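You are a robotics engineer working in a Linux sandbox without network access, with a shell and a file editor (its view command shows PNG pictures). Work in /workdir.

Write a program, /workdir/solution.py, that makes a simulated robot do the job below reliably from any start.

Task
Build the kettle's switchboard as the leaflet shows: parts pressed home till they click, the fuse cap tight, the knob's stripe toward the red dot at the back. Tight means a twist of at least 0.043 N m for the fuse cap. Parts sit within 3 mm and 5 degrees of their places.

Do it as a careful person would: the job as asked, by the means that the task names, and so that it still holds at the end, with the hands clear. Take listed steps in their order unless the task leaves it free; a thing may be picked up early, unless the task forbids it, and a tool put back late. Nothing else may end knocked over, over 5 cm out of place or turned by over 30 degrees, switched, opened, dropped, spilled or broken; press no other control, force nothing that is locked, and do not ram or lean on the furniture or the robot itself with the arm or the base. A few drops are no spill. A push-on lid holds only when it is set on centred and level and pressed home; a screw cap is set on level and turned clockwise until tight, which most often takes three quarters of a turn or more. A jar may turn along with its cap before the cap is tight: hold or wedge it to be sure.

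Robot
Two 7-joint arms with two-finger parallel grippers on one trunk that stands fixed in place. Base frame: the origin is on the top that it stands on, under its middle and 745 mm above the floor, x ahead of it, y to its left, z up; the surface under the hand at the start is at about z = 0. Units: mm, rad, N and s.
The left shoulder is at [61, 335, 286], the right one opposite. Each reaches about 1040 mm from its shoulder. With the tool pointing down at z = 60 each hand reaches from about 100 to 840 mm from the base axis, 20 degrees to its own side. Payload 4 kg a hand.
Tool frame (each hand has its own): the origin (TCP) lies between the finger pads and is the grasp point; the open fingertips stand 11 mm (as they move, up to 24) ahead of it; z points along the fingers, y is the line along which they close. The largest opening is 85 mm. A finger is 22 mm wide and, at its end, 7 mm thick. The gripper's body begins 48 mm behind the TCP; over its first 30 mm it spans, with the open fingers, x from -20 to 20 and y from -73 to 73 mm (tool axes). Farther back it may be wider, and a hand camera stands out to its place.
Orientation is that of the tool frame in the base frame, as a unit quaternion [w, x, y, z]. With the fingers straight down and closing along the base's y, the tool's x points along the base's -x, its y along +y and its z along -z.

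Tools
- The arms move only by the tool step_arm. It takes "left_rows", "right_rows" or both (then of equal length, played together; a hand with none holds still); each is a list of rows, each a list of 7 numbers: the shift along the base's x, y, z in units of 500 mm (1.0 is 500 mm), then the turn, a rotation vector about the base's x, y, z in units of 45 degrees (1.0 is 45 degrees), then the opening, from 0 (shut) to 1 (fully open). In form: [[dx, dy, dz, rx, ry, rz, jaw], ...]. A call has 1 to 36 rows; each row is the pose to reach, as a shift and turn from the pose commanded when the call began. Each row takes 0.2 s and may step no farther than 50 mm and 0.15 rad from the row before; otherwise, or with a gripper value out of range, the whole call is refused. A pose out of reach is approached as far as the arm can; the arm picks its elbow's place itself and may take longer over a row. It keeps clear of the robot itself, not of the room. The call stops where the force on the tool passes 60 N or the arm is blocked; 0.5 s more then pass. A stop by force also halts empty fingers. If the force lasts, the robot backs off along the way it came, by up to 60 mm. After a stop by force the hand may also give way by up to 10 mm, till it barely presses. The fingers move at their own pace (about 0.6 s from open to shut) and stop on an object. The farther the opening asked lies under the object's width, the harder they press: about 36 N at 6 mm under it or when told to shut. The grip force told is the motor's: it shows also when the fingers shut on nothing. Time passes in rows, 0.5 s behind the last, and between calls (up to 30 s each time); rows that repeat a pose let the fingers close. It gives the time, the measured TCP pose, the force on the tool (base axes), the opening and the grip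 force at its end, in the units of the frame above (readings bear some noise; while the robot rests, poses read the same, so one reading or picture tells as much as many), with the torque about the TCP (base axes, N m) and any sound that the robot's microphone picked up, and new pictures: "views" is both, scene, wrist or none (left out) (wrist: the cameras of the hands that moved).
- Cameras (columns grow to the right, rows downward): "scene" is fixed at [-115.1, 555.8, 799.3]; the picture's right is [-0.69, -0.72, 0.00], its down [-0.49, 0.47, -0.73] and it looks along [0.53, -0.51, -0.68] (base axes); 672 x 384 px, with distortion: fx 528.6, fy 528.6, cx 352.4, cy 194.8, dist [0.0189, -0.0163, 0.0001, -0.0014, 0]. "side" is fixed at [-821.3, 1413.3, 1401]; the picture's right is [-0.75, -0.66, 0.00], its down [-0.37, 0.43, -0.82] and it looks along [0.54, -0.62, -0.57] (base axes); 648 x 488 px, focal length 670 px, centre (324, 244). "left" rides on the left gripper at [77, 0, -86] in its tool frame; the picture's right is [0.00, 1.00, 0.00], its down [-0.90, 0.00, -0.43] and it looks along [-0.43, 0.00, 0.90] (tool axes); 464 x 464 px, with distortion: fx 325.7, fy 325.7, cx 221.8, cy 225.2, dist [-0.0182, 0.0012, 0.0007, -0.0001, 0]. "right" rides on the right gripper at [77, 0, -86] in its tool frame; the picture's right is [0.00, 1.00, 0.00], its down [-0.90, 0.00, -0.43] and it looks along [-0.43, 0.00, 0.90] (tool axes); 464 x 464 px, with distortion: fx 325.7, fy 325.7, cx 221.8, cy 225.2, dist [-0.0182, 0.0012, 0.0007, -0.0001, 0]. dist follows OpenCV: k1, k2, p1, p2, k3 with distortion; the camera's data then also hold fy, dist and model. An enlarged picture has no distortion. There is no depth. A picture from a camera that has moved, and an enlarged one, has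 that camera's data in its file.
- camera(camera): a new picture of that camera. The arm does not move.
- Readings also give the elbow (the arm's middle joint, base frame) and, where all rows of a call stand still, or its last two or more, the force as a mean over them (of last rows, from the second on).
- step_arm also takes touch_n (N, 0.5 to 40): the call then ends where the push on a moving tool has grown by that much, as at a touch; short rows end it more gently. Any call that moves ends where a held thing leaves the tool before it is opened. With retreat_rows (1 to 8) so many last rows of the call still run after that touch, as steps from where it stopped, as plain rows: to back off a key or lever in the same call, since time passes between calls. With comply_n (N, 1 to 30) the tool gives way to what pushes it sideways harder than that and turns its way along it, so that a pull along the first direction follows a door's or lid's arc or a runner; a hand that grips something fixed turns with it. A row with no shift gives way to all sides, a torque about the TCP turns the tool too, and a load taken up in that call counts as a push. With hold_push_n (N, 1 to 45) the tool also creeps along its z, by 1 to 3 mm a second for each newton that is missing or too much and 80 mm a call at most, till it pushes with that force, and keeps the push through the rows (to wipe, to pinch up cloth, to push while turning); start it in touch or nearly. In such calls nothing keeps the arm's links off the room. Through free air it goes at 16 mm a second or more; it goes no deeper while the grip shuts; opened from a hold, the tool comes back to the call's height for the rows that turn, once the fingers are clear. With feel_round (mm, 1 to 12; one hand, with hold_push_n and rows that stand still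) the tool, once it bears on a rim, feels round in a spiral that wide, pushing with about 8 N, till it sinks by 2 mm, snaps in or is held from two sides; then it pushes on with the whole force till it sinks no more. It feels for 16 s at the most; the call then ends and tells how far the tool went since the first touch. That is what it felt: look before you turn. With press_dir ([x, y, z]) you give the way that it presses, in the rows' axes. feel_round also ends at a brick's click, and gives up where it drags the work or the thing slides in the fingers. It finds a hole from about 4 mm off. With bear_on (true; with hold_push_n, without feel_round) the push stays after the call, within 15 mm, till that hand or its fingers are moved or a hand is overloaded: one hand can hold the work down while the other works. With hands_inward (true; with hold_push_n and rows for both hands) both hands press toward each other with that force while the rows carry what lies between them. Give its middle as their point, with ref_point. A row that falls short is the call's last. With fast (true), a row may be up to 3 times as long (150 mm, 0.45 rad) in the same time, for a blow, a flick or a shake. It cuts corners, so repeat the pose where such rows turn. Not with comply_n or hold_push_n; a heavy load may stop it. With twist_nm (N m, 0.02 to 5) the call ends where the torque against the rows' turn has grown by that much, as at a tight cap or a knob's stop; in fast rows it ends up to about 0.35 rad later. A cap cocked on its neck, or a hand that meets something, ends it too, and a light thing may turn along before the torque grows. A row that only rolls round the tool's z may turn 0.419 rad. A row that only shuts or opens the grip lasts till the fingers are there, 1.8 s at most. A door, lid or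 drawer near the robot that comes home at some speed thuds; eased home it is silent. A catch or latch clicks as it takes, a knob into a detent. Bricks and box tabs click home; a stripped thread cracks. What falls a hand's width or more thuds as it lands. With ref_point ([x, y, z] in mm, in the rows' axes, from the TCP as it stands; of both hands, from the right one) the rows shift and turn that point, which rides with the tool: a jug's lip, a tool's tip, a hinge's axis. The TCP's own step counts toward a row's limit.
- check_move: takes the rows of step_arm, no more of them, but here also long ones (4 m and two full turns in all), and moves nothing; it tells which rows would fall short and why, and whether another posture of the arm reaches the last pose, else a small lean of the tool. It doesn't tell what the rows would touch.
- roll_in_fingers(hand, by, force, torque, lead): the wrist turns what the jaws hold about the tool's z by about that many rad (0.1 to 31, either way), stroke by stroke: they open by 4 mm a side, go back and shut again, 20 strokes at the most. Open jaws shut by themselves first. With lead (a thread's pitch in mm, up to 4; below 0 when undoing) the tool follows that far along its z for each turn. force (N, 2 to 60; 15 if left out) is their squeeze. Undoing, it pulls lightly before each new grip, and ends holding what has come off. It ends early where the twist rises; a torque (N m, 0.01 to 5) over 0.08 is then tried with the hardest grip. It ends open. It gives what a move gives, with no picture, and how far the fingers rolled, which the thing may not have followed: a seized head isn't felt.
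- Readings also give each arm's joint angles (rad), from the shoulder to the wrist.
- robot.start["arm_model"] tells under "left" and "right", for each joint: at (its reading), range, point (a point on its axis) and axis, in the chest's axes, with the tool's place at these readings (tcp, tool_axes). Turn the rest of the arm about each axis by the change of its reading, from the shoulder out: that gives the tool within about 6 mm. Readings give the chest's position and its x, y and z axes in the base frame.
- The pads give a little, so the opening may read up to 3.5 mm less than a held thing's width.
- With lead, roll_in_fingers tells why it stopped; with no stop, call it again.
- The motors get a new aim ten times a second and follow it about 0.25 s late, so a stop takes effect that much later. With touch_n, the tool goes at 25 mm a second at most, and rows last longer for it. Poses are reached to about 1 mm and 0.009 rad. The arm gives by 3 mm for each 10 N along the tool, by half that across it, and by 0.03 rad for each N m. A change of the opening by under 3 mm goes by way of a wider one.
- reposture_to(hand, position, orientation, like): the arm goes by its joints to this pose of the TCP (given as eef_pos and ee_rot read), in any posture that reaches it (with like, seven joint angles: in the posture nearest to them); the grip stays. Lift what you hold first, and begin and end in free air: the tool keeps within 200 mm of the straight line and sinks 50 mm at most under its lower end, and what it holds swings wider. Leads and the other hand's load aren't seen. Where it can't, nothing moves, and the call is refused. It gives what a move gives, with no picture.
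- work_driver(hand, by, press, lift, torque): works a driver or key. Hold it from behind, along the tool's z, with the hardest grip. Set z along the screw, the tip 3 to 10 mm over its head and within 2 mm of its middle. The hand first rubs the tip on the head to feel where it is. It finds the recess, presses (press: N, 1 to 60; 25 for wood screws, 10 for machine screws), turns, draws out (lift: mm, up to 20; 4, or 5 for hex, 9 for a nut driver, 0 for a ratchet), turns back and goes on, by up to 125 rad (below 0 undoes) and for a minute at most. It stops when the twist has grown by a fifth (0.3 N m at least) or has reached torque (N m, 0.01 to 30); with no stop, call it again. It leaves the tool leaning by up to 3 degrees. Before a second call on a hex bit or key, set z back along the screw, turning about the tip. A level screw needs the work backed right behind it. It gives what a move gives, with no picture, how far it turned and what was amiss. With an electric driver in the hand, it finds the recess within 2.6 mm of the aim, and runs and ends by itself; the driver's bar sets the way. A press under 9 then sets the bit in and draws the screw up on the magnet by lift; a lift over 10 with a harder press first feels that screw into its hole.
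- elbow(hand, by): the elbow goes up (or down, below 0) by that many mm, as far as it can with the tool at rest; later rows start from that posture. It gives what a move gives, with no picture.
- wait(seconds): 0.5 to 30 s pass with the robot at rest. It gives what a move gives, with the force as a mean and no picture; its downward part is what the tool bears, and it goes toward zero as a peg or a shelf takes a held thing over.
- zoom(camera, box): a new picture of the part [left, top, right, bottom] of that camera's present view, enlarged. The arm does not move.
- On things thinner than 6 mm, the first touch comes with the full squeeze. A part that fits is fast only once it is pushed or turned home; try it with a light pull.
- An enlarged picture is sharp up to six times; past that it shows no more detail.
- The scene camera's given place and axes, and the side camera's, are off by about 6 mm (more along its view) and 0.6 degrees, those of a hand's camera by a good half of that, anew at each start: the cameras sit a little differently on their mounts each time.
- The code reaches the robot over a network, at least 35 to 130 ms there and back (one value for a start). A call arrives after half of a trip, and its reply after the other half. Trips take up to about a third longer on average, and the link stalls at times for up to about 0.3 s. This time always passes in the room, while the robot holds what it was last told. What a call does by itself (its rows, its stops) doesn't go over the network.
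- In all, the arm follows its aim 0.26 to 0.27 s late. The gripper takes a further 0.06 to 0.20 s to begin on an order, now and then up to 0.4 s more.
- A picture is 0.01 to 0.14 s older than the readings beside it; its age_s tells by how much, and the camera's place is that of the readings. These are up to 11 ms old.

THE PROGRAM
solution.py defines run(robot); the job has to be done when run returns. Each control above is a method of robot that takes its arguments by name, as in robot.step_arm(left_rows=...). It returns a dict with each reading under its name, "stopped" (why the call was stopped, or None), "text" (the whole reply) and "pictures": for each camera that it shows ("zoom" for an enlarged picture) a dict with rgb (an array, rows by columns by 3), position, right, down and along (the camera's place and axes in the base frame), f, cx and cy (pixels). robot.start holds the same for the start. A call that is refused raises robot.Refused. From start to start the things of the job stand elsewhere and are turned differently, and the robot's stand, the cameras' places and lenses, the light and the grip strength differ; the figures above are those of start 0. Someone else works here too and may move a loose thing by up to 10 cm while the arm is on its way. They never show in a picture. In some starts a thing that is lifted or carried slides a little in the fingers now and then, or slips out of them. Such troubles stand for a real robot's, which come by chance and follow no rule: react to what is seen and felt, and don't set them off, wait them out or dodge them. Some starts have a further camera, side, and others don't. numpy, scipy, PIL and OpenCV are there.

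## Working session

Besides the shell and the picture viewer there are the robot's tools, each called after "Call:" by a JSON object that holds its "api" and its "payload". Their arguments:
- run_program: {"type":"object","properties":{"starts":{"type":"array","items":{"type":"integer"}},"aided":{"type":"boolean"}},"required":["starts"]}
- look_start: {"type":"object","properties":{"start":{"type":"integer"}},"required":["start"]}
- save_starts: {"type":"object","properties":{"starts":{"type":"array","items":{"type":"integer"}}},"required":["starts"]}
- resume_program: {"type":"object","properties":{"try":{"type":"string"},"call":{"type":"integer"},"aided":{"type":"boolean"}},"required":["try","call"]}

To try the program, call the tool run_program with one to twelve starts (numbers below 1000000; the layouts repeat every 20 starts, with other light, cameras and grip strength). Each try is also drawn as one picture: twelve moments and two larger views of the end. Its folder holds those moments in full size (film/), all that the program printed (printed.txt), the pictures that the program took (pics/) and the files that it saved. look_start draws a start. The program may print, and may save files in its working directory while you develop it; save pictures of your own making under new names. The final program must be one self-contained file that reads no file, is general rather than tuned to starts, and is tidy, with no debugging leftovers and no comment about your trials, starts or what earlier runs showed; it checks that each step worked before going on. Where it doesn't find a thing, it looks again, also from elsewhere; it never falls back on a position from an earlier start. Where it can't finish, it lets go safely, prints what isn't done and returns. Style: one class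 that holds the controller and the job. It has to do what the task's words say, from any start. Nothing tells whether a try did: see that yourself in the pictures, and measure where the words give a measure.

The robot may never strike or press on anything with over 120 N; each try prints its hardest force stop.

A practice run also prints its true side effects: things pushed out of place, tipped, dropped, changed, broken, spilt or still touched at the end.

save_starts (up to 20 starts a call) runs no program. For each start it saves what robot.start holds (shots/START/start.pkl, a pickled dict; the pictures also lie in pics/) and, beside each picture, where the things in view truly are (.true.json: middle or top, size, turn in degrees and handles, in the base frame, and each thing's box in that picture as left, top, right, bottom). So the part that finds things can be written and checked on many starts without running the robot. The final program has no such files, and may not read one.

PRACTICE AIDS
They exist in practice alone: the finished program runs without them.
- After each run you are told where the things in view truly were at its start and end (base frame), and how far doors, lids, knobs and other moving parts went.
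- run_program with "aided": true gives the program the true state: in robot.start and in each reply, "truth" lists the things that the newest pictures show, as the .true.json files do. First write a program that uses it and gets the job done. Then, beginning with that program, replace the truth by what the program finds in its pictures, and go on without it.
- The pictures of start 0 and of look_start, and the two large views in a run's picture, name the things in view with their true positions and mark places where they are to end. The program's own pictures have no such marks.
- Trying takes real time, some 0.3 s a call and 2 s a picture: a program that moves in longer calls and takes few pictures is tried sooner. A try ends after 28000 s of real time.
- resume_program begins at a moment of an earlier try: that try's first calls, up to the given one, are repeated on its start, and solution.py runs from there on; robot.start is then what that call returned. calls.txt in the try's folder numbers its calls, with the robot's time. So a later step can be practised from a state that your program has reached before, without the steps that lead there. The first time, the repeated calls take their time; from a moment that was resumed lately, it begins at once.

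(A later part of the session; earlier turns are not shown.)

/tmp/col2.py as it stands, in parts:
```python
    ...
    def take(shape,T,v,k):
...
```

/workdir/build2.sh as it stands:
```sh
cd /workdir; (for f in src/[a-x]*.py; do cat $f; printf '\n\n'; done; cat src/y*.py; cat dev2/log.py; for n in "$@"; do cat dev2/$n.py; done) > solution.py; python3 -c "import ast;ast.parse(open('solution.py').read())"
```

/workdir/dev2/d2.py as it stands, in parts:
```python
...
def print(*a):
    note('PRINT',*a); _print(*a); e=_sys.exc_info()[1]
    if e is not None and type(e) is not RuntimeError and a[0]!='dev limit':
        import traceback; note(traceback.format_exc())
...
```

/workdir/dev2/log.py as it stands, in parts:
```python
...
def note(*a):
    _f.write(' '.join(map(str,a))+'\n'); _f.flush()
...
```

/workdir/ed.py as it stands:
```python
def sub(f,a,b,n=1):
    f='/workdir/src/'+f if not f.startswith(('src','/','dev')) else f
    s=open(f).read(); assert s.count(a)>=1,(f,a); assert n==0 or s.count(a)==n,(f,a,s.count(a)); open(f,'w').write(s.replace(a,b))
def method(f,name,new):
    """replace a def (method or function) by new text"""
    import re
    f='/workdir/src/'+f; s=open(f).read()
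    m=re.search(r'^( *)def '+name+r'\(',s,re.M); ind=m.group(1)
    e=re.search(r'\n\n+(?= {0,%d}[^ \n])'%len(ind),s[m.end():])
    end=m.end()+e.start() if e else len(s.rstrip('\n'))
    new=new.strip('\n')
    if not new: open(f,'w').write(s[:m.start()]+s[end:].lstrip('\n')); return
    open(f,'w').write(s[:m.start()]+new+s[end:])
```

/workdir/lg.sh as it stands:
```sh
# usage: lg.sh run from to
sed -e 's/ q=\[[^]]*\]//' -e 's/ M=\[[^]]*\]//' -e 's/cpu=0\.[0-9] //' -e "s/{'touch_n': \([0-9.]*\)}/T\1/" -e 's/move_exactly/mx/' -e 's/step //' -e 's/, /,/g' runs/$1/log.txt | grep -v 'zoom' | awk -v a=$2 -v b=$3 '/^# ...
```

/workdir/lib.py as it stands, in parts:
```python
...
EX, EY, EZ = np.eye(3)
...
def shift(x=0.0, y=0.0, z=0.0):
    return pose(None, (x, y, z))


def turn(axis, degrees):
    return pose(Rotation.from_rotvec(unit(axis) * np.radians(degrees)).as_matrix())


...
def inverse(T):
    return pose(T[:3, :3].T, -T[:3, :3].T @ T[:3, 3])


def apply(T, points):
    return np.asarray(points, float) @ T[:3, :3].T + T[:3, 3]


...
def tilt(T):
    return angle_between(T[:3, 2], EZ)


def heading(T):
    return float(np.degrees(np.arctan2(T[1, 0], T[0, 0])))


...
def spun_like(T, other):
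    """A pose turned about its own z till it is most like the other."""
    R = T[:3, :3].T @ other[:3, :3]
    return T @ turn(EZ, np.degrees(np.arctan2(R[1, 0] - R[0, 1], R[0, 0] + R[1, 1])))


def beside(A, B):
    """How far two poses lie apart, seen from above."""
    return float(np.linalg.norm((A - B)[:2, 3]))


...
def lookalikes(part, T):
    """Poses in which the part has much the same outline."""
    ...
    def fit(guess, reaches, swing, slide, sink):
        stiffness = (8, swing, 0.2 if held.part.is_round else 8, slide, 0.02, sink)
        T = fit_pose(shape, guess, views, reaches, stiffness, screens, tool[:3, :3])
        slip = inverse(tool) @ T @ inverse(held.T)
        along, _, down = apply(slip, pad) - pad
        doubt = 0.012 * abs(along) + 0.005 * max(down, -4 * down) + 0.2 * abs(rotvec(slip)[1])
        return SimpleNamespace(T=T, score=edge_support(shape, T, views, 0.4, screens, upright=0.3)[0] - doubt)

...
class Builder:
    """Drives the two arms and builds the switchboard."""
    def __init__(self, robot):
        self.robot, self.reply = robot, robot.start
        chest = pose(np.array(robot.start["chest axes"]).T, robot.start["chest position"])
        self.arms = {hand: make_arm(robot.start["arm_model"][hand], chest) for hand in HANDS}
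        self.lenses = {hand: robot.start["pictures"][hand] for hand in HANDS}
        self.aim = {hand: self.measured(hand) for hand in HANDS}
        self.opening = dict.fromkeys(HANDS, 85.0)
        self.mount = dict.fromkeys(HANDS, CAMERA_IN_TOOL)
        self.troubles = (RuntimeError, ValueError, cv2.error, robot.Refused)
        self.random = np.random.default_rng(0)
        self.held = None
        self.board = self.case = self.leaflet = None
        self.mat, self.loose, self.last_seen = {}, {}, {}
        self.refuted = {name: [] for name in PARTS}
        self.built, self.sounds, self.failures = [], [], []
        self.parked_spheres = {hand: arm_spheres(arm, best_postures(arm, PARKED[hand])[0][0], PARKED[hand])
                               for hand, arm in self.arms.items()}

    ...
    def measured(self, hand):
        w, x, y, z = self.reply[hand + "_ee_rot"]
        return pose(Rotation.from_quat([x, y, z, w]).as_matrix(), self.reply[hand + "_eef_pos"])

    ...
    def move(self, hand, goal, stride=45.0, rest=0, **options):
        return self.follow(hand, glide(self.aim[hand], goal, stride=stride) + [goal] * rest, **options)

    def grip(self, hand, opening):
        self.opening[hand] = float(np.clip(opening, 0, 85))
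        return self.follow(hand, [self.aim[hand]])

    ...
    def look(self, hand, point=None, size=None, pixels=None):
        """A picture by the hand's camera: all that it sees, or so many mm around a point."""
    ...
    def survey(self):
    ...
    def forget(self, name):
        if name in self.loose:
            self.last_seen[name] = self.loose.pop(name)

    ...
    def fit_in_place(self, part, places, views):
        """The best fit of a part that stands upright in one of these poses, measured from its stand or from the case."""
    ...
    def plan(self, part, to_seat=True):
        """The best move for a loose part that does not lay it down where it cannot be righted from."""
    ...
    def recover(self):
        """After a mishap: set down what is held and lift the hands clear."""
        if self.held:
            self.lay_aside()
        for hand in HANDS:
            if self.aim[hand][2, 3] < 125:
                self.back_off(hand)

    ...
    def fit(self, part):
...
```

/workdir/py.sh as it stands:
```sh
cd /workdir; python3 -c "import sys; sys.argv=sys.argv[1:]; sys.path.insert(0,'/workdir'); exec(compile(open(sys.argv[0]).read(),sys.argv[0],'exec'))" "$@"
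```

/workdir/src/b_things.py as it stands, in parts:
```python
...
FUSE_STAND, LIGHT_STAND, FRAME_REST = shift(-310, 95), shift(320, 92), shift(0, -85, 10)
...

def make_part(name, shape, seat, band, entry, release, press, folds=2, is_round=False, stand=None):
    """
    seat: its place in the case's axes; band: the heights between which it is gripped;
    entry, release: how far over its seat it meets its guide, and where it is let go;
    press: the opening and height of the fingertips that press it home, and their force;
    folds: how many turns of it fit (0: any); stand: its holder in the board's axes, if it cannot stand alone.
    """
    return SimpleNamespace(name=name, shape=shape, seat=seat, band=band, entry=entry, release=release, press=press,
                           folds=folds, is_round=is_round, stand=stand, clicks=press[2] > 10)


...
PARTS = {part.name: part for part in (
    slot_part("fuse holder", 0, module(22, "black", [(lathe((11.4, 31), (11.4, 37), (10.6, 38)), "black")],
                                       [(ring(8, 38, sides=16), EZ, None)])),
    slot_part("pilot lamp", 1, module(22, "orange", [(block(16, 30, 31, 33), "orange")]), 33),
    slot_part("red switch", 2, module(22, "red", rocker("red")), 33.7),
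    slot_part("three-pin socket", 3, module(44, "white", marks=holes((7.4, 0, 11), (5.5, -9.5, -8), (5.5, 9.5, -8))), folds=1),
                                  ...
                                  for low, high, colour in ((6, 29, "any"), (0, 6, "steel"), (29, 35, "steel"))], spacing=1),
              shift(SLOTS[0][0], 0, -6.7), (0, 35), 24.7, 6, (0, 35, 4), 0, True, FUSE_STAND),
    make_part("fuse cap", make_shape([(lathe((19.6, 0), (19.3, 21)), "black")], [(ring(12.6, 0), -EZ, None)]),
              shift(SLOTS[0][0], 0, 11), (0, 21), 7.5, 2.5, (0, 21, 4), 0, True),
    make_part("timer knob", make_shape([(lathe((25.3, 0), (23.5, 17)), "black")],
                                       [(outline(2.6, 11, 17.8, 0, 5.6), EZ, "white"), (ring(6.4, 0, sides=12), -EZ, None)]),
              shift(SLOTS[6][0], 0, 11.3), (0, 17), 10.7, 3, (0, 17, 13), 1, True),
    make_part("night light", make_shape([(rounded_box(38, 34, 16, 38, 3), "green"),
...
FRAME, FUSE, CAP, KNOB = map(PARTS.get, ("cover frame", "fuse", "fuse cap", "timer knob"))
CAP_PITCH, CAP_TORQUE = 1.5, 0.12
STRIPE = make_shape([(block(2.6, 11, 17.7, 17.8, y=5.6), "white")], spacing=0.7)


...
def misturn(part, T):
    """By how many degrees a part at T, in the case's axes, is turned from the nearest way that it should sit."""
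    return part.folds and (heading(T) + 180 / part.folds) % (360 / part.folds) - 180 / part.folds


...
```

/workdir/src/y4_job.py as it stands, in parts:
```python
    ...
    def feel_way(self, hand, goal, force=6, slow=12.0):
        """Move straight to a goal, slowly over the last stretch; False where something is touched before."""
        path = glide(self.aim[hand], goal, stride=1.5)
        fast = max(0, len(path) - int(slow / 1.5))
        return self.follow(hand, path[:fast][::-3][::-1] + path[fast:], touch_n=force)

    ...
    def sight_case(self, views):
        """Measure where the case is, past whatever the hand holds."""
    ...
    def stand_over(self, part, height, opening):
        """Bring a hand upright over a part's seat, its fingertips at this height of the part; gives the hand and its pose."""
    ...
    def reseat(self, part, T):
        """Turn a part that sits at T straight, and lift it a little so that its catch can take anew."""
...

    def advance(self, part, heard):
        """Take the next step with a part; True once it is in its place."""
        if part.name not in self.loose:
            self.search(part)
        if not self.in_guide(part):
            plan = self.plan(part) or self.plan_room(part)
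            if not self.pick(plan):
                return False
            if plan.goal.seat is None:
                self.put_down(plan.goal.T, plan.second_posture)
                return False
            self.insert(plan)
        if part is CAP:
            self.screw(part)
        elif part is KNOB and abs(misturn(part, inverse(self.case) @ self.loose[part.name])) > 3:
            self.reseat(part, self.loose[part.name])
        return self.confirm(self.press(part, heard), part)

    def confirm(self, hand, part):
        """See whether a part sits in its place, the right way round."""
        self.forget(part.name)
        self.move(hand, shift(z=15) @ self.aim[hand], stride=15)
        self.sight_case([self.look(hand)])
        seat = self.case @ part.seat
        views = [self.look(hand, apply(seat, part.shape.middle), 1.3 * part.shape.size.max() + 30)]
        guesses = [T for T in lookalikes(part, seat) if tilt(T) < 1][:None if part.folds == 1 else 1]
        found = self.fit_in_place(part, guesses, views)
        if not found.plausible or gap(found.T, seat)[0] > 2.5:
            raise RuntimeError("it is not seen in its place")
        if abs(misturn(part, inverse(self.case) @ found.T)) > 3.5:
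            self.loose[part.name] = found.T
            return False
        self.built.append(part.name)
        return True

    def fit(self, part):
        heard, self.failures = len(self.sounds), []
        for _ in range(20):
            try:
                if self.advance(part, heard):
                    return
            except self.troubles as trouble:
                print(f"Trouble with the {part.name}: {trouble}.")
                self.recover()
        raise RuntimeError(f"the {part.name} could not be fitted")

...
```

```bash
cd /workdir && for d in runs/*/; do if [ -f $d/log.txt ]; then awk -v d=$d 'BEGIN{n=split("fuse holder,pilot lamp,red switch,three-pin socket,white switch,two-pin socket,timer unit,cover frame,fuse,fuse cap,timer knob,night light,end",P,",");k=1} /heard:/ && /pop/ {match($0,/heard:[^|]*/); print d, P[k], $1, $7, substr($0,RSTART,RLENGTH)} /fit ====/{k++}' $d/log.txt; fi; done | cut -c1-170 | tail -60; cat dev2/d2.py | head -60
```

```text
runs/010_start0/ fuse holder right F=[-0.9, heard: snap, pop 
runs/012_start0/ fuse holder right F=[-0.4, heard: pop 
runs/013_start0/ fuse holder right F=[-0.1, heard: pop
runs/014_start0/ fuse holder left F=[-2.8, heard: pop
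runs/014_start0/ fuse holder cmd -0.3, heard: pop']
runs/022_start15/ timer knob #385 turn_straight<advance heard: pop e=[0.3, 0.2, -0.2]
runs/027_start15/ timer knob #367 feel_way<press heard: snap, pop e=[0.5, -1.1, 5.0]
runs/033_start15/ red switch #136 _build<_run_code heard: pop e=[-0.4, 0.3, -0.1]
runs/033_start15/ three-pin socket #171 _build<_run_code heard: pop e=[-0.1, 0.2, -0.2]
runs/033_start15/ three-pin socket #203 grip<reseat heard: pop e=[-0.2, 0.1, -0.4]
runs/033_start15/ white switch #244 feel_way<put_down heard: pop 
runs/033_start42/ red switch #150 grip<_build heard: pop e=[-0.6, 0.1, 0.2]
runs/033_start46/ red switch #122 _build<_run_code heard: pop e=[1.0, 0.2, 0.4]
runs/036_start46/ pilot lamp #123 pull<_build heard: pop e=[0.3, 0.3, 0.1]
runs/036_start46/ pilot lamp #141 pull<_build heard: pop e=[0.1, 0.2, 0.0]
runs/036_start46/ pilot lamp #159 pull<_build heard: pop e=[0.1, 0.1, -1.2]
runs/036_start46/ pilot lamp #177 pull<_build heard: pop e=[0.5, -0.0, 0.4]
runs/036_start46/ pilot lamp #194 grip<pull heard: pop e=[0.2, 0.3, 0.3]
runs/036_start46/ pilot lamp #212 grip<pull heard: pop e=[-0.1, -0.4, 0.3]
runs/036_start46/ pilot lamp #231 pull<_build heard: pop e=[0.1, 0.1, 0.4]
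runs/037_start46/ red switch #137 grip<pull heard: pop e=[0.3, 0.1, -0.0]
runs/037_start46/ red switch #156 grip<pull heard: pop e=[-0.1, -0.2, -0.4]
runs/037_start46/ red switch #174 grip<pull heard: pop e=[0.3, 0.3, -0.3]
runs/037_start46/ red switch #192 grip<pull heard: pop e=[-0.0, 0.4, -0.2]
runs/037_start46/ red switch #211 pull<_build heard: pop e=[0.1, 0.4, -0.9]
runs/037_start46/ red switch #219 feel_way<press heard: pop 
_print=print
def print(*a):
    note('PRINT',*a); _print(*a); e=_sys.exc_info()[1]
    if e is not None and type(e) is not RuntimeError and a[0]!='dev limit':
        import traceback; note(traceback.format_exc())
def _wrap(name,show):
    f=getattr(Builder,name)
    def g(self,*a,**k):
        r=f(self,*a,**k)
        try: note('>>',name,show(self,r,*a,**k))
        except Exception as e: note('>>',name,'?',repr(e))
        return r
    setattr(Builder,name,g)
def _p(T): return f"{np.round(T[:3,3],1).tolist()} tilt {tilt(T):.1f} yaw {np.degrees(np.arctan2(T[1,0],T[0,0])):.1f}"
def _t(T): return f"{np.round(T[:3,3],2).tolist()} r{np.round(np.degrees(rotvec(T)),1).tolist()}"
_wrap('survey',lambda b,r: f"board {_p(b.board)} case {_p(b.case)} leaflet {_p(b.leaflet)}")
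def _snap(b,tag):
    d={k:v for k,v in b.__dict__.items() if k not in('robot','troubles','lenses','reply','held','_rng')}; d['reply']={k:v for k,v in b.reply.items() if k!='pictures'}
    _pickle.dump(d,open(f'{tag}{b._n}.pkl','wb')); return ''
_wrap('search',lambda b,r,part: _snap(b,'state')+part.name+' '+'; '.join(f"{n} {_p(T)}" for n,T in b.loose.items()))
_wrap('plan',lambda b,r,part,**k: f"{part.name} none" if r is None else f"{part.name} {r.hand} cost {r.cost:.2f} w {r.width:.0f} spare {r.spare} grasp {_t(r.grasp@DOWN)} slant {slant(b.loose[part.name]@r.grasp):.0f} {'seat' if r.goal.seat is not None else 'rest'} {_p(r.goal.T)}")
_wrap('look_at_part',lambda b,r,h,part,T: f"{part.name} sup {r.support:.2f} col {r.colour:.2f} {_p(r.T)} moved {np.round(gap(r.T,T),1)}")
_wrap('sight_held',lambda b,r,v: f"{_t(DOWN@b.held.T)} sure {b.held.sure} at {_p(b.measured(b.held.hand)@b.held.T)}")
_wrap('sight_case',lambda b,r,v: f"{r} {np.round(b.case[:3,3],2)} {np.degrees(np.arctan2(b.case[1,0],b.case[0,0])):.2f}")
_wrap('fit',lambda b,r,part: f"========== {part.name} done")
_wrap('fit_in_place',lambda b,r,part,places,v: f"{part.name} sup {r.support:.2f} col {r.colour:.2f} {_p(inverse(places[0])@r.T)}")
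_wrap('confirm',lambda b,r,h,part: r)
_foc=find_on_case
def find_on_case(part,*a):
    r=_foc(part,*a); note('>> find_on_case',f"{part.name} sup {r.support:.2f} col {r.colour:.2f} {_p(r.T)}"); return r
_fw=Builder.find_way
def _fw2(self,hand,goal,posture,roundabout=False):
    r=_fw(self,hand,goal,posture,roundabout)
    if r is None or r[1]: note('>> find_way',hand,'NONE' if r is None else f"swings {len(r[1])}",_p(self.aim[hand]),'->',_p(goal))
    if r is None:
        d={k:v for k,v in self.__dict__.items() if k not in('robot','troubles','lenses','reply','held')}; d['reply']={k:v for k,v in self.reply.items() if k!='pictures'}
        _pickle.dump((d,self.held and (self.held.part.name,self.held.T,self.held.hand),hand,goal,posture),open(f'way{self._n}.pkl','wb'))
    return r
Builder.find_way=_fw2
_reckon=Builder.reckon
def _reck(self,hand,path,arrived):
    r=_reckon(self,hand,path,arrived); M=self.measured(hand); A=path[-1] if arrived else r
    _f.seek(_f.tell()-1); note(f" e={np.round(M[:3,3]-A[:3,3],1).tolist()}"); return r
Builder.reckon=_reck
class _Enough(Exception): pass
_advance=Builder.advance
def _adv(self,part,heard):
    if self.reply['time_s']>LIMIT: raise _Enough()
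    self._tries=getattr(self,'_tries',{}); self._tries[part.name]=self._tries.get(part.name,0)+1
    if self._tries[part.name]>12: raise _Enough()
    return _advance(self,part,heard)
Builder.advance=_adv
LIMIT=1500
def run(robot):
    try: Builder(robot).build()
    except _Enough: print('dev limit')
    except BaseException:
        import traceback; note(traceback.format_exc()); raise
    finally: dump()
```

```bash
cd /workdir && cat runs/*/log.txt | grep -o 'heard:[^|]*' | sed 's/[0-9.]\+/N/g' | sort | uniq -c | sort -rn | head -20; ls runs | tail -30 | tr '\n' ' '; df -h . | tail -1
```

```text
    138 heard: snap e=[N, -N, N]
    105 heard: snap e=[N, N, N]
     38 heard: snap 
     36 heard: snap e=[-N, -N, N]
     26 heard: snap e=[-N, N, N]
     19 heard: snap
      5 heard: pop e=[N, N, N]
      5 heard: pop e=[N, N, -N]
      4 heard: pop e=[-N, N, -N]
      3 heard: thud e=[N, -N, -N]
      3 heard: pop 
      2 heard: thud e=[-N, N, -N]
      2 heard: pop
      1 heard: thud, thud e=[-N, N, -N]
      1 heard: thud, thud 
      1 heard: thud e=[N, N, -N]
      1 heard: thud e=[-N, -N, N]
      1 heard: thud e=[-N, -N, -N]
      1 heard: thud 
      1 heard: snap, pop e=[N, -N, N]
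029_start12 029_start16 029_start19 029_start39 029_start5 030_start16 030_start19 031_start19 031_start5 032_start40 032_start41 032_start42 032_start43 032_start44 032_start45 032_start46 032_start47 032_start48 032_start49 033_start15 033_start42 033_start46 034_start15 034_start42 034_start46 035_start15 035_start42 035_start46 036_start46 037_start46 /dev/vda        252G  5.1G   77G   7% /
```

```bash
cd /workdir && sh lg.sh 027_start15 360 378 200; cat > /tmp/e1.py <<'EOF'
from ed import *
sub('b_things.py','''def make_part(name, shape, seat, band, entry, release, press, folds=2, is_round=False, stand=None):''',
'''def make_part(name, shape, seat, band, entry, release, press, folds=2, is_round=False, stand=None, clicks=True, host=None):''')
sub('b_things.py','''    folds: how many turns of it fit (0: any); stand: its holder in the board's axes, if it cannot stand alone.
''','''    folds: how many turns of it fit (0: any); stand: its holder in the board's axes, if it cannot stand alone;
    clicks: whether it has a catch; host: the module that it sits on, and the opening that presses that astride it.
''')
sub('b_things.py','stand=stand, clicks=press[2] > 10)','stand=stand, clicks=clicks, host=host)')
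sub('b_things.py','(0, 35, 4), 0, True, FUSE_STAND),','(0, 35, 4), 0, True, FUSE_STAND, clicks=False),')
sub('b_things.py','(0, 21, 4), 0, True),','(0, 21, 4), 0, True, clicks=False, host=("fuse holder", 26)),')
sub('b_things.py','(0, 17, 13), 1, True),','(0, 17, 6), 1, True, host=("timer unit", 31)),')
method('y4_job.py','press','''    def push(self, part, opening, top, force, lead):
        """Push on a part from so far above with the fingertips; gives the hand, and whether they felt the part to be down."""
        hand, tool = self.stand_over(part, top + lead, opening)
        overrun = max(4, force / 3.3)
        self.feel_way(hand, shift(z=-lead - overrun) @ tool, force=force, slow=lead / 2 + overrun)
        is_down = abs(self.measured(hand)[2, 3] - tool[2, 3] + lead) < 1.6
        self.move(hand, tool, stride=8)
        return hand, is_down

    def catches(self):
        """How many more catches were heard to take than to let go since the work on this part began."""
        return len(self.sounds) - 2 * self.sounds.count("pop")

    def press(self, part):
        """Press a part that sits in its guide home, and the module under it too if a catch has let go; gives the hand."""
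        opening, top, force = part.press
        is_down = False
        for more in (0, 6, 12):
            if is_down:
                self.reseat(part, self.case @ part.seat, lift=4)
            hand, is_down = self.push(part, opening, top, min(force + more, 40), min(part.entry, part.release + 6) + 3)
            if is_down and part.host and "pop" in self.sounds and self.catches() < part.clicks:
                host, astride = PARTS[part.host[0]], part.host[1]
                hand, _ = self.push(host, astride, *host.press[1:], part.shape.size[2] + 6)
            if is_down and self.catches() >= part.clicks:
                return hand
        if is_down:
            print(f"The {part.name} sits at its depth, but its catch was not heard to take.")
            return hand
        self.forget(part.name)
        raise RuntimeError("it does not go home")
''')
method('y4_job.py','reseat','''    def reseat(self, part, T, lift=0):
        """Turn a part that sits at T straight; lifted a little, its catch can take anew."""
        (low, high), width, in_case = part.band, part.shape.size[1], inverse(self.case) @ T
        lead = part.shape.size[2] - 0.55 * low - 0.45 * high + 4
        hand, tool = self.stand_over(part, (in_case - part.seat)[2, 3] + part.shape.size[2] + 4, width + 10)
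        tool = shift(z=-lead) @ tool
        if self.feel_way(hand, tool):
            self.grip(hand, width - 4)
            self.move(hand, tool @ turn(EZ, misturn(part, in_case)), twist_nm=0.15)
            self.move(hand, shift(z=lift) @ self.aim[hand], stride=2)
            self.grip(hand, width + 10)

    def align(self, part):
        """Turn the knob that sits on its shaft till its stripe is seen to point the right way."""
        for _ in range(4):
            hand, _ = self.stand_over(part, part.shape.size[2] + 28, part.shape.size[1] + 10)
            seat, T = self.case @ part.seat, self.loose[part.name]
            views = [self.look(hand, apply(seat, part.shape.middle), 1.3 * part.shape.size.max() + 30)]
            found = self.fit_in_place(part, [spun_like(shift(z=height) @ seat, T) for height in (0, 1.5, 3)], views)
            if not found.plausible:
                self.forget(part.name)
                raise RuntimeError("it is not seen on its shaft")
            error = misturn(part, inverse(self.case) @ found.T)
            if abs(error) < (KNOB_TOLERANCE if "snap" in self.sounds else 1.8):
                return
            self.reseat(part, found.T)
            self.loose[part.name] = found.T @ turn(EZ, -error)
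''')
sub('y4_job.py','def advance(self, part, heard):','def advance(self, part):')
sub('y4_job.py','''        elif part is KNOB and abs(misturn(part, inverse(self.case) @ self.loose[part.name])) > 3:
            self.reseat(part, self.loose[part.name])
        return self.confirm(self.press(part, heard), part)''','''        elif part is KNOB:
            self.align(part)
        return self.confirm(self.press(part), part)''')
sub('y4_job.py','found.T)) > 3.5:\n            self.loose[part.name] = found.T','found.T)) > TURN_TOLERANCE:\n            self.loose[part.name] = found.T')
sub('y4_job.py','KNOB_TOLERANCE','TURN_TOLERANCE')
sub('y4_job.py','heard, self.failures = len(self.sounds), []','self.sounds, self.failures = [], []')
sub('y4_job.py','if self.advance(part, heard):','if self.advance(part):')
sub('b_things.py','CAP_PITCH, CAP_TORQUE = 1.5, 0.12\n','CAP_PITCH, CAP_TORQUE = 1.5, 0.12\nTURN_TOLERANCE = 4.5\n')
EOF
sh py.sh /tmp/e1.py; sed -i 's/def _adv(self,part,heard)/def _adv(self,part)/; s/_advance(self,part,heard)/_advance(self,part)/' dev2/d2.py; grep -n "def spun_like" -A8 src/*.py; grep -n "def follow_stripe" -A28 src/*.py; grep -n "def glide" -A10 src/*.py; grep -n "sounds" src/*.py
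```

```text
#362 t=798.8 cpu=2.0 right 1 insert<advance  p=[380.2,-100.6,111.9] F=[-0.3,-0.6,-0.2] w=25.2  e=[-0.1,-0.8,-0.8]
#363 t=800.8 right 7 feel_way<insert T5 p=[380.1,-100.1,102.4] F=[0.3,1.2,-0.5] w=25.2  e=[-0.2,-0.3,-0.1]
#364 t=802.2 right 1 grip<let_go  p=[380.1,-100.3,102.2] F=[-0.2,0.1,0.2] w=32.4  e=[-0.1,-0.4,-0.2]
#365 t=803.5 right 3 stand_over<press  p=[380.1,-99.4,124.1] F=[0.7,0.0,-0.6] w=32.4  e=[-0.1,0.5,0.6]
#366 t=804.5 right 2 stand_over<press  p=[380.5,-100.1,123.8] F=[0.0,-0.1,0.4] w=0.3  e=[0.3,-0.3,0.3]
#367 t=806.9 right 9 feel_way<press T18 p=[380.7,-100.9,111.0] F=[-3.0,-1.9,14.5] w=0.3 heard: snap,pop e=[0.5,-1.1,5.0]
#368 t=808.1 right 3 press<advance  p=[380.0,-99.7,121.9] F=[0.0,-1.3,-0.4] w=0.3  e=[-0.2,0.1,-1.6]
#369 t=811.0 right 11 feel_way<press T27.0 p=[379.5,-100.5,111.0] F=[-6.3,-5.8,18.5] w=0.3  e=[-0.7,-0.7,7.7]
#370 t=812.2 right 3 press<advance  p=[379.5,-99.1,123.2] F=[0.1,0.7,-0.5] w=0.3  e=[-0.7,0.7,-0.3]
PRINT The timer knob sits at its depth,but no click was heard.
#371 t=813.2 right 2 confirm<g  p=[378.8,-98.5,138.5] F=[-0.9,-0.5,-0.7] w=0.3  e=[-1.2,1.1,0.1]
>> sight_case True [380.32  -9.6   59.  ] -90.03
>> fit_in_place timer knob sup 0.77 col 0.89 [-0.3,0.1,0.0] tilt 0.0 yaw -0.5
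>> confirm True
>> fit ========== timer knob done
>> plan night light right cost 0.06 w 34 spare 18 grasp [0.0,0.0,40.06] r[0.0,0.0,0.0] slant 0 seat [380.3,-54.8,61.0] tilt 0.0 yaw -90.0
#374 t=826.9 cpu=8.3 right 20 travel<go  p=[444.2,-185.8,109.8] F=[0.0,0.2,-0.2] w=51.7  e=[1.1,-0.4,0.9]
#375 t=829.5 right 10 travel<go  p=[474.5,-229.4,92.8] F=[0.6,0.4,-0.9] w=51.7  e=[-0.3,-1.0,-1.3]
>> look_at_part night light sup 0.78 col 0.78 [475.4,-228.4,9.0] tilt 0.0 yaw -30.1 moved [0.6 0.2]
#377 t=831.1 right 2 pick<advance  p=[476.0,-228.1,74.4] F=[-0.1,-0.4,0.4] w=51.7  e=[0.6,0.3,-1.7]
#378 t=834.2 right 12 feel_way<pick T6 p=[474.5,-228.8,48.7] F=[-0.4,0.2,0.4] w=51.7  e=[-0.9,-0.4,-0.4]
src/a_geom.py:84:def spun_like(T, other):
src/a_geom.py-85-    """A pose turned about its own z till it is most like the other."""
src/a_geom.py-86-    R = T[:3, :3].T @ other[:3, :3]
src/a_geom.py-87-    return T @ turn(EZ, np.degrees(np.arctan2(R[1, 0] - R[0, 1], R[0, 0] + R[1, 1])))
src/a_geom.py-88-
src/a_geom.py-89-
src/a_geom.py-90-def beside(A, B):
src/a_geom.py-91-    """How far two poses lie apart, seen from above."""
src/a_geom.py-92-    return float(np.linalg.norm((A - B)[:2, 3]))
src/c2_find.py:235:def follow_stripe(part, T, views, screens):
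src/c2_find.py-236-    """The pose of a part, for the knob turned about its axis to where the stripe's own edges point."""
src/c2_find.py-237-    if part is not KNOB:
src/c2_find.py-238-        return T
src/c2_find.py-239-    stripe = fit_pose(STRIPE, T, views, (1.2, 0.8, 0.6, 0.4, 0.4), LEVEL, screens, T[:3, :3])
src/c2_find.py-240-    return pose(stripe[:3, :3], T[:3, 3]) if edge_support(STRIPE, stripe, views, 0.3, screens)[0] > 0.6 else T
src/c2_find.py-241-
src/c2_find.py-242-
src/c2_find.py-243-def lookalikes(part, T):
src/c2_find.py-244-    """Poses in which the part has much the same outline."""
src/c2_find.py-245-    turns = [turn(EZ, angle) for angle in (range(0, 360, 20) if part.is_round else (0, 90, 180, 270))]
src/c2_find.py-246-    if part.folds != 1:
src/c2_find.py-247-        turns = turns[:1 if part.is_round else 2]
src/c2_find.py-248-    if part.shape.solids[-1][1] == "black":
src/c2_find.py-249-        turns += [turn(EY, 180) @ R for R in turns]
src/c2_find.py-250-    return [T @ about(part.shape.middle, R) for R in turns]
src/c2_find.py-251-
src/c2_find.py-252-
src/c2_find.py-253-def lay_frame(T, heights):
src/c2_find.py-254-    """The pose in which the frame, laid down at T, comes to rest on what is under it."""
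src/c2_find.py-255-    flat, sole = shift(*T[:2, 3]) @ turn(EZ, heading(T)), FRAME.shape.points[FRAME.shape.points[:, 2] < 0.1]
src/c2_find.py-256-    under = height_under(heights, apply(flat, sole))
src/c2_find.py-257-    z, along, across = linprog((1, 0, 0), -np.c_[np.ones(len(sole)), sole[:, :2]], -under, bounds=(None, None)).x
src/c2_find.py-258-    return shift(z=z) @ flat @ leaning(EZ, unit((-along, -across, 1)))
src/c2_find.py-259-
src/c2_find.py-260-
src/c2_find.py-261-def refine_frame(T, views, scene, reaches, doubt=0.8):
src/c2_find.py-262-    """Fit the frame's edges as it rests on what is under it, unless a free fit is much the better."""
src/c2_find.py-263-    laid = fit_pose(FRAME.shape, lay_frame(T, scene.heights), views, reaches[:3], LEVEL, scene.screens)
src/d_arm.py:82:def glide(A, B, roll_turns=0, stride=45.0):
src/d_arm.py-83-    """Tool poses from A to B, a row apart: the tool leans over directly and rolls about itself on the way."""
src/d_arm.py-84-    lean = np.cross(A[:3, 2], B[:3, 2])
src/d_arm.py-85-    lean = unit(lean) * np.radians(angle_between(A[:3, 2], B[:3, 2]))
src/d_arm.py-86-    rest = (twist([*lean, 0, 0, 0]) @ A)[:3, :3].T @ B[:3, :3]
src/d_arm.py-87-    roll = np.arctan2(rest[1, 0], rest[0, 0]) + 2 * np.pi * roll_turns
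src/d_arm.py-88-    way = B[:3, 3] - A[:3, 3]
src/d_arm.py-89-    count = int(max(np.linalg.norm(way) / stride, np.hypot(np.linalg.norm(lean), roll) / 0.14)) + 1
src/d_arm.py-90-    return [pose((twist([*lean * t, 0, 0, 0]) @ A @ turn(EZ, np.degrees(roll) * t))[:3, :3], A[:3, 3] + way * t)
src/d_arm.py-91-            for t in np.arange(1, count + 1) / count]
src/d_arm.py-92-
src/y1_control.py:20:        self.built, self.sounds, self.failures = [], [], []
src/y1_control.py:32:        """Note the sounds of catches that take or let go."""
src/y1_control.py:34:            self.sounds += re.findall(r"snap|click|pop", line)
src/y4_job.py:223:        return len(self.sounds) - 2 * self.sounds.count("pop")
src/y4_job.py:233:            if is_down and part.host and "pop" in self.sounds and self.catches() < part.clicks:
src/y4_job.py:294:            if abs(error) < (TURN_TOLERANCE if "snap" in self.sounds else 1.8):
src/y4_job.py:341:        self.sounds, self.failures = [], []
```

```bash
cd /workdir && cat > /tmp/e2.py <<'EOF'
from ed import *
sub('b_things.py','(0, 17), 10.7, 3, (0, 17, 6)','(0, 17), 10.7, 4, (0, 17, 6)')
method('y4_job.py','align','''    def inspect(self, hand, part, heights=(0,)):
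        """Find a part on its seat, or so far over it; gives by how many degrees it is turned from its right way."""
        self.forget(part.name)
        self.sight_case([self.look(hand)])
        seat = self.case @ part.seat
        views = [self.look(hand, apply(seat, part.shape.middle), 1.3 * part.shape.size.max() + 30)]
        spins = [T for T in lookalikes(part, seat) if tilt(T) < 1][:None if part.folds == 1 else 1]
        found = self.fit_in_place(part, [shift(z=height) @ T for height in heights for T in spins], views)
        if not found.plausible or beside(found.T, seat) > 2.5:
            raise RuntimeError("it is not seen in its place")
        self.loose[part.name] = found.T
        return misturn(part, inverse(self.case) @ found.T)

    def align(self, part):
        """Turn the knob on its shaft till its stripe is seen to point the right way, since its catch will keep it so."""
        for _ in range(4):
            hand, _ = self.stand_over(part, part.shape.size[2] + 28, part.shape.size[1] + 10)
            if abs(self.inspect(hand, part, (0.5, 2.5))) < (TURN_TOLERANCE if "snap" in self.sounds else 1.8):
                return
            self.reseat(part, self.loose[part.name])
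''')
method('y4_job.py','confirm','')
sub('y4_job.py','''        return self.confirm(self.press(part), part)''','''        hand = self.press(part)
        self.move(hand, shift(z=15) @ self.aim[hand], stride=15)
        return abs(self.inspect(hand, part)) < TURN_TOLERANCE''')
sub('y4_job.py','''                if self.advance(part):
                    return
''','''                if self.advance(part):
                    del self.loose[part.name]
                    self.built.append(part.name)
                    return
''')
EOF
sh py.sh /tmp/e2.py; sed -i "s/^_wrap('confirm',.*/_wrap('inspect',lambda b,r,h,part,*a: f\"{part.name} {r:.1f} {b.sounds}\")/" dev2/d2.py; sed -n '/def reseat/,$p' src/y4_job.py; cat dev2/drop.py; cat ed.py
```

```text
    def reseat(self, part, T, lift=0):
        """Turn a part that sits at T straight; lifted a little, its catch can take anew."""
        (low, high), width, in_case = part.band, part.shape.size[1], inverse(self.case) @ T
        lead = part.shape.size[2] - 0.55 * low - 0.45 * high + 4
        hand, tool = self.stand_over(part, (in_case - part.seat)[2, 3] + part.shape.size[2] + 4, width + 10)
        tool = shift(z=-lead) @ tool
        if self.feel_way(hand, tool):
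            self.grip(hand, width - 4)
            self.move(hand, tool @ turn(EZ, misturn(part, in_case)), twist_nm=0.15)
            self.move(hand, shift(z=lift) @ self.aim[hand], stride=2)
            self.grip(hand, width + 10)

    def inspect(self, hand, part, heights=(0,)):
        """Find a part on its seat, or so far over it; gives by how many degrees it is turned from its right way."""
        self.forget(part.name)
        self.sight_case([self.look(hand)])
        seat = self.case @ part.seat
        views = [self.look(hand, apply(seat, part.shape.middle), 1.3 * part.shape.size.max() + 30)]
        spins = [T for T in lookalikes(part, seat) if tilt(T) < 1][:None if part.folds == 1 else 1]
        found = self.fit_in_place(part, [shift(z=height) @ T for height in heights for T in spins], views)
        if not found.plausible or beside(found.T, seat) > 2.5:
            raise RuntimeError("it is not seen in its place")
        self.loose[part.name] = found.T
        return misturn(part, inverse(self.case) @ found.T)

    def align(self, part):
        """Turn the knob on its shaft till its stripe is seen to point the right way, since its catch will keep it so."""
        for _ in range(4):
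            hand, _ = self.stand_over(part, part.shape.size[2] + 28, part.shape.size[1] + 10)
            if abs(self.inspect(hand, part, (0.5, 2.5))) < (TURN_TOLERANCE if "snap" in self.sounds else 1.8):
                return
            self.reseat(part, self.loose[part.name])

    def in_guide(self, part):
        T = inverse(self.case) @ self.loose[part.name]
        offset = (T - part.seat)[:3, 3]
        return (np.linalg.norm(offset[:2]) < 3.5 and offset[2] < part.entry - 1 and tilt(T) < 10
                and (part.is_round or abs(misturn(part, T)) < 30))

    def advance(self, part):
        """Take the next step with a part; True once it is in its place."""
        if part.name not in self.loose:
            self.search(part)
        if not self.in_guide(part):
            plan = self.plan(part) or self.plan_room(part)
            if not self.pick(plan):
                return False
            if plan.goal.seat is None:
                self.put_down(plan.goal.T, plan.second_posture)
                return False
            self.insert(plan)
        if part is CAP:
            self.screw(part)
        elif part is KNOB:
            self.align(part)
        hand = self.press(part)
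        self.move(hand, shift(z=15) @ self.aim[hand], stride=15)
        return abs(self.inspect(hand, part)) < TURN_TOLERANCE

    def fit(self, part):
        self.sounds, self.failures = [], []
        for _ in range(20):
            try:
                if self.advance(part):
                    del self.loose[part.name]
                    self.built.append(part.name)
                    return
            except self.troubles as trouble:
                print(f"Trouble with the {part.name}: {trouble}.")
                self.recover()
        raise RuntimeError(f"the {part.name} could not be fitted")

    def build(self):
        try:
            self.survey()
            for part in PARTS.values():
                self.fit(part)
            print("The switchboard is built.")
        except self.troubles as trouble:
            print(f"Stopped: {trouble}. Not done: {', '.join(name for name in PARTS if name not in self.built)}.")
        with contextlib.suppress(*self.troubles):
            self.recover()
        for hand in HANDS * 2:
            self.park(hand)


def run(robot):
    Builder(robot).build()

LIMIT=3000
_follow=Builder.follow
def _dropping(self,hand,path,**o):
    f=_sys._getframe(1); names=[]
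    while f: names.append(f.f_code.co_name); f=f.f_back
    if not hasattr(self,'_todrop'):
        self._rng=np.random.default_rng(int(abs(self.robot.start['left_eef_pos'][0]*10+self.robot.start['pictures']['left']['rgb'].mean()*1000)))
        self._todrop={list(PARTS)[self._rng.integers(7)],'fuse',*self._rng.choice(['cover frame','fuse cap','timer knob','night light'],3,replace=False)}
        if abs(self.robot.start['left_eef_pos'][0]-421.7)<1.5 and abs(self.robot.start['left_eef_pos'][1]-342.9)<1.5: self._todrop=set()
        note('todrop',self._todrop)
    if self.held and self.held.part.name in self._todrop and names[0]=='travel' and 'insert' in names and len(path)>=1:
        self._todrop.discard(self.held.part.name); k=int(self._rng.integers(1,len(path)+1))
        _follow(self,hand,path[:k]); note('>> DROP',self.held.part.name,_p(self.measured(hand)@self.held.T))
        self.opening[hand]=min(85,self.held.width+14); _follow(self,hand,[self.aim[hand]]*4)
        self.opening[hand]=0; _follow(self,hand,[self.aim[hand]]*4)
        return False
    return _follow(self,hand,path,**o)
Builder.follow=_dropping
def sub(f,a,b,n=1):
    f='/workdir/src/'+f if not f.startswith(('src','/','dev')) else f
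    s=open(f).read(); assert s.count(a)>=1,(f,a); assert n==0 or s.count(a)==n,(f,a,s.count(a)); open(f,'w').write(s.replace(a,b))
def method(f,name,new):
    """replace a def (method or function) by new text"""
    import re
    f='/workdir/src/'+f; s=open(f).read()
    m=re.search(r'^( *)def '+name+r'\(',s,re.M); ind=m.group(1)
    e=re.search(r'\n\n+(?= {0,%d}[^ \n])'%len(ind),s[m.end():])
    end=m.end()+e.start() if e else len(s.rstrip('\n'))
    new=new.strip('\n')
    if not new: open(f,'w').write(s[:m.start()]+s[end:].lstrip('\n')); return
    open(f,'w').write(s[:m.start()]+new+s[end:])
```

```bash
cd /workdir && cat > dev2/kn2.py <<'EOF'

LIMIT=5000
_insp=Builder.inspect
def _insp2(self,hand,part,*a):
    r=_insp(self,hand,part,*a); t=[t for t in self.truth if t['name']==part.name]
    if t: note('@@',part.name,f"est {r:.1f} true {t[0]['yaw']+90:.1f} z {t[0]['foot_top_z'][0]} case {heading(self.case)+90:.1f}",self.sounds)
    return r
Builder.inspect=_insp2
_ins=Builder.insert
def _ins2(self,plan):
    if plan.part is KNOB:
        a=np.random.default_rng().choice([-9,-5,4,12]); note('@@ misturn',a); plan.goal.seat=plan.goal.seat@turn(EZ,a)
    _ins(self,plan)
Builder.insert=_ins2
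def _build(self):
    self.survey(); self.fit(PARTS['timer unit']); self.fit(KNOB); note('@@',self.sounds)
    for i in range(2):
        self.reseat(KNOB,self.case@KNOB.seat,lift=4); note('@@ pulled',self.sounds); hand=self.press(KNOB); note('@@ pressed',self.sounds)
        self.move(hand, shift(z=15) @ self.aim[hand], stride=15); self.built.pop(); self.inspect(hand,KNOB); self.built.append(KNOB.name); del self.loose[KNOB.name]
    self.recover()
Builder.build=_build
EOF
sh build2.sh d2 kn2
```

```text
(no output)
```

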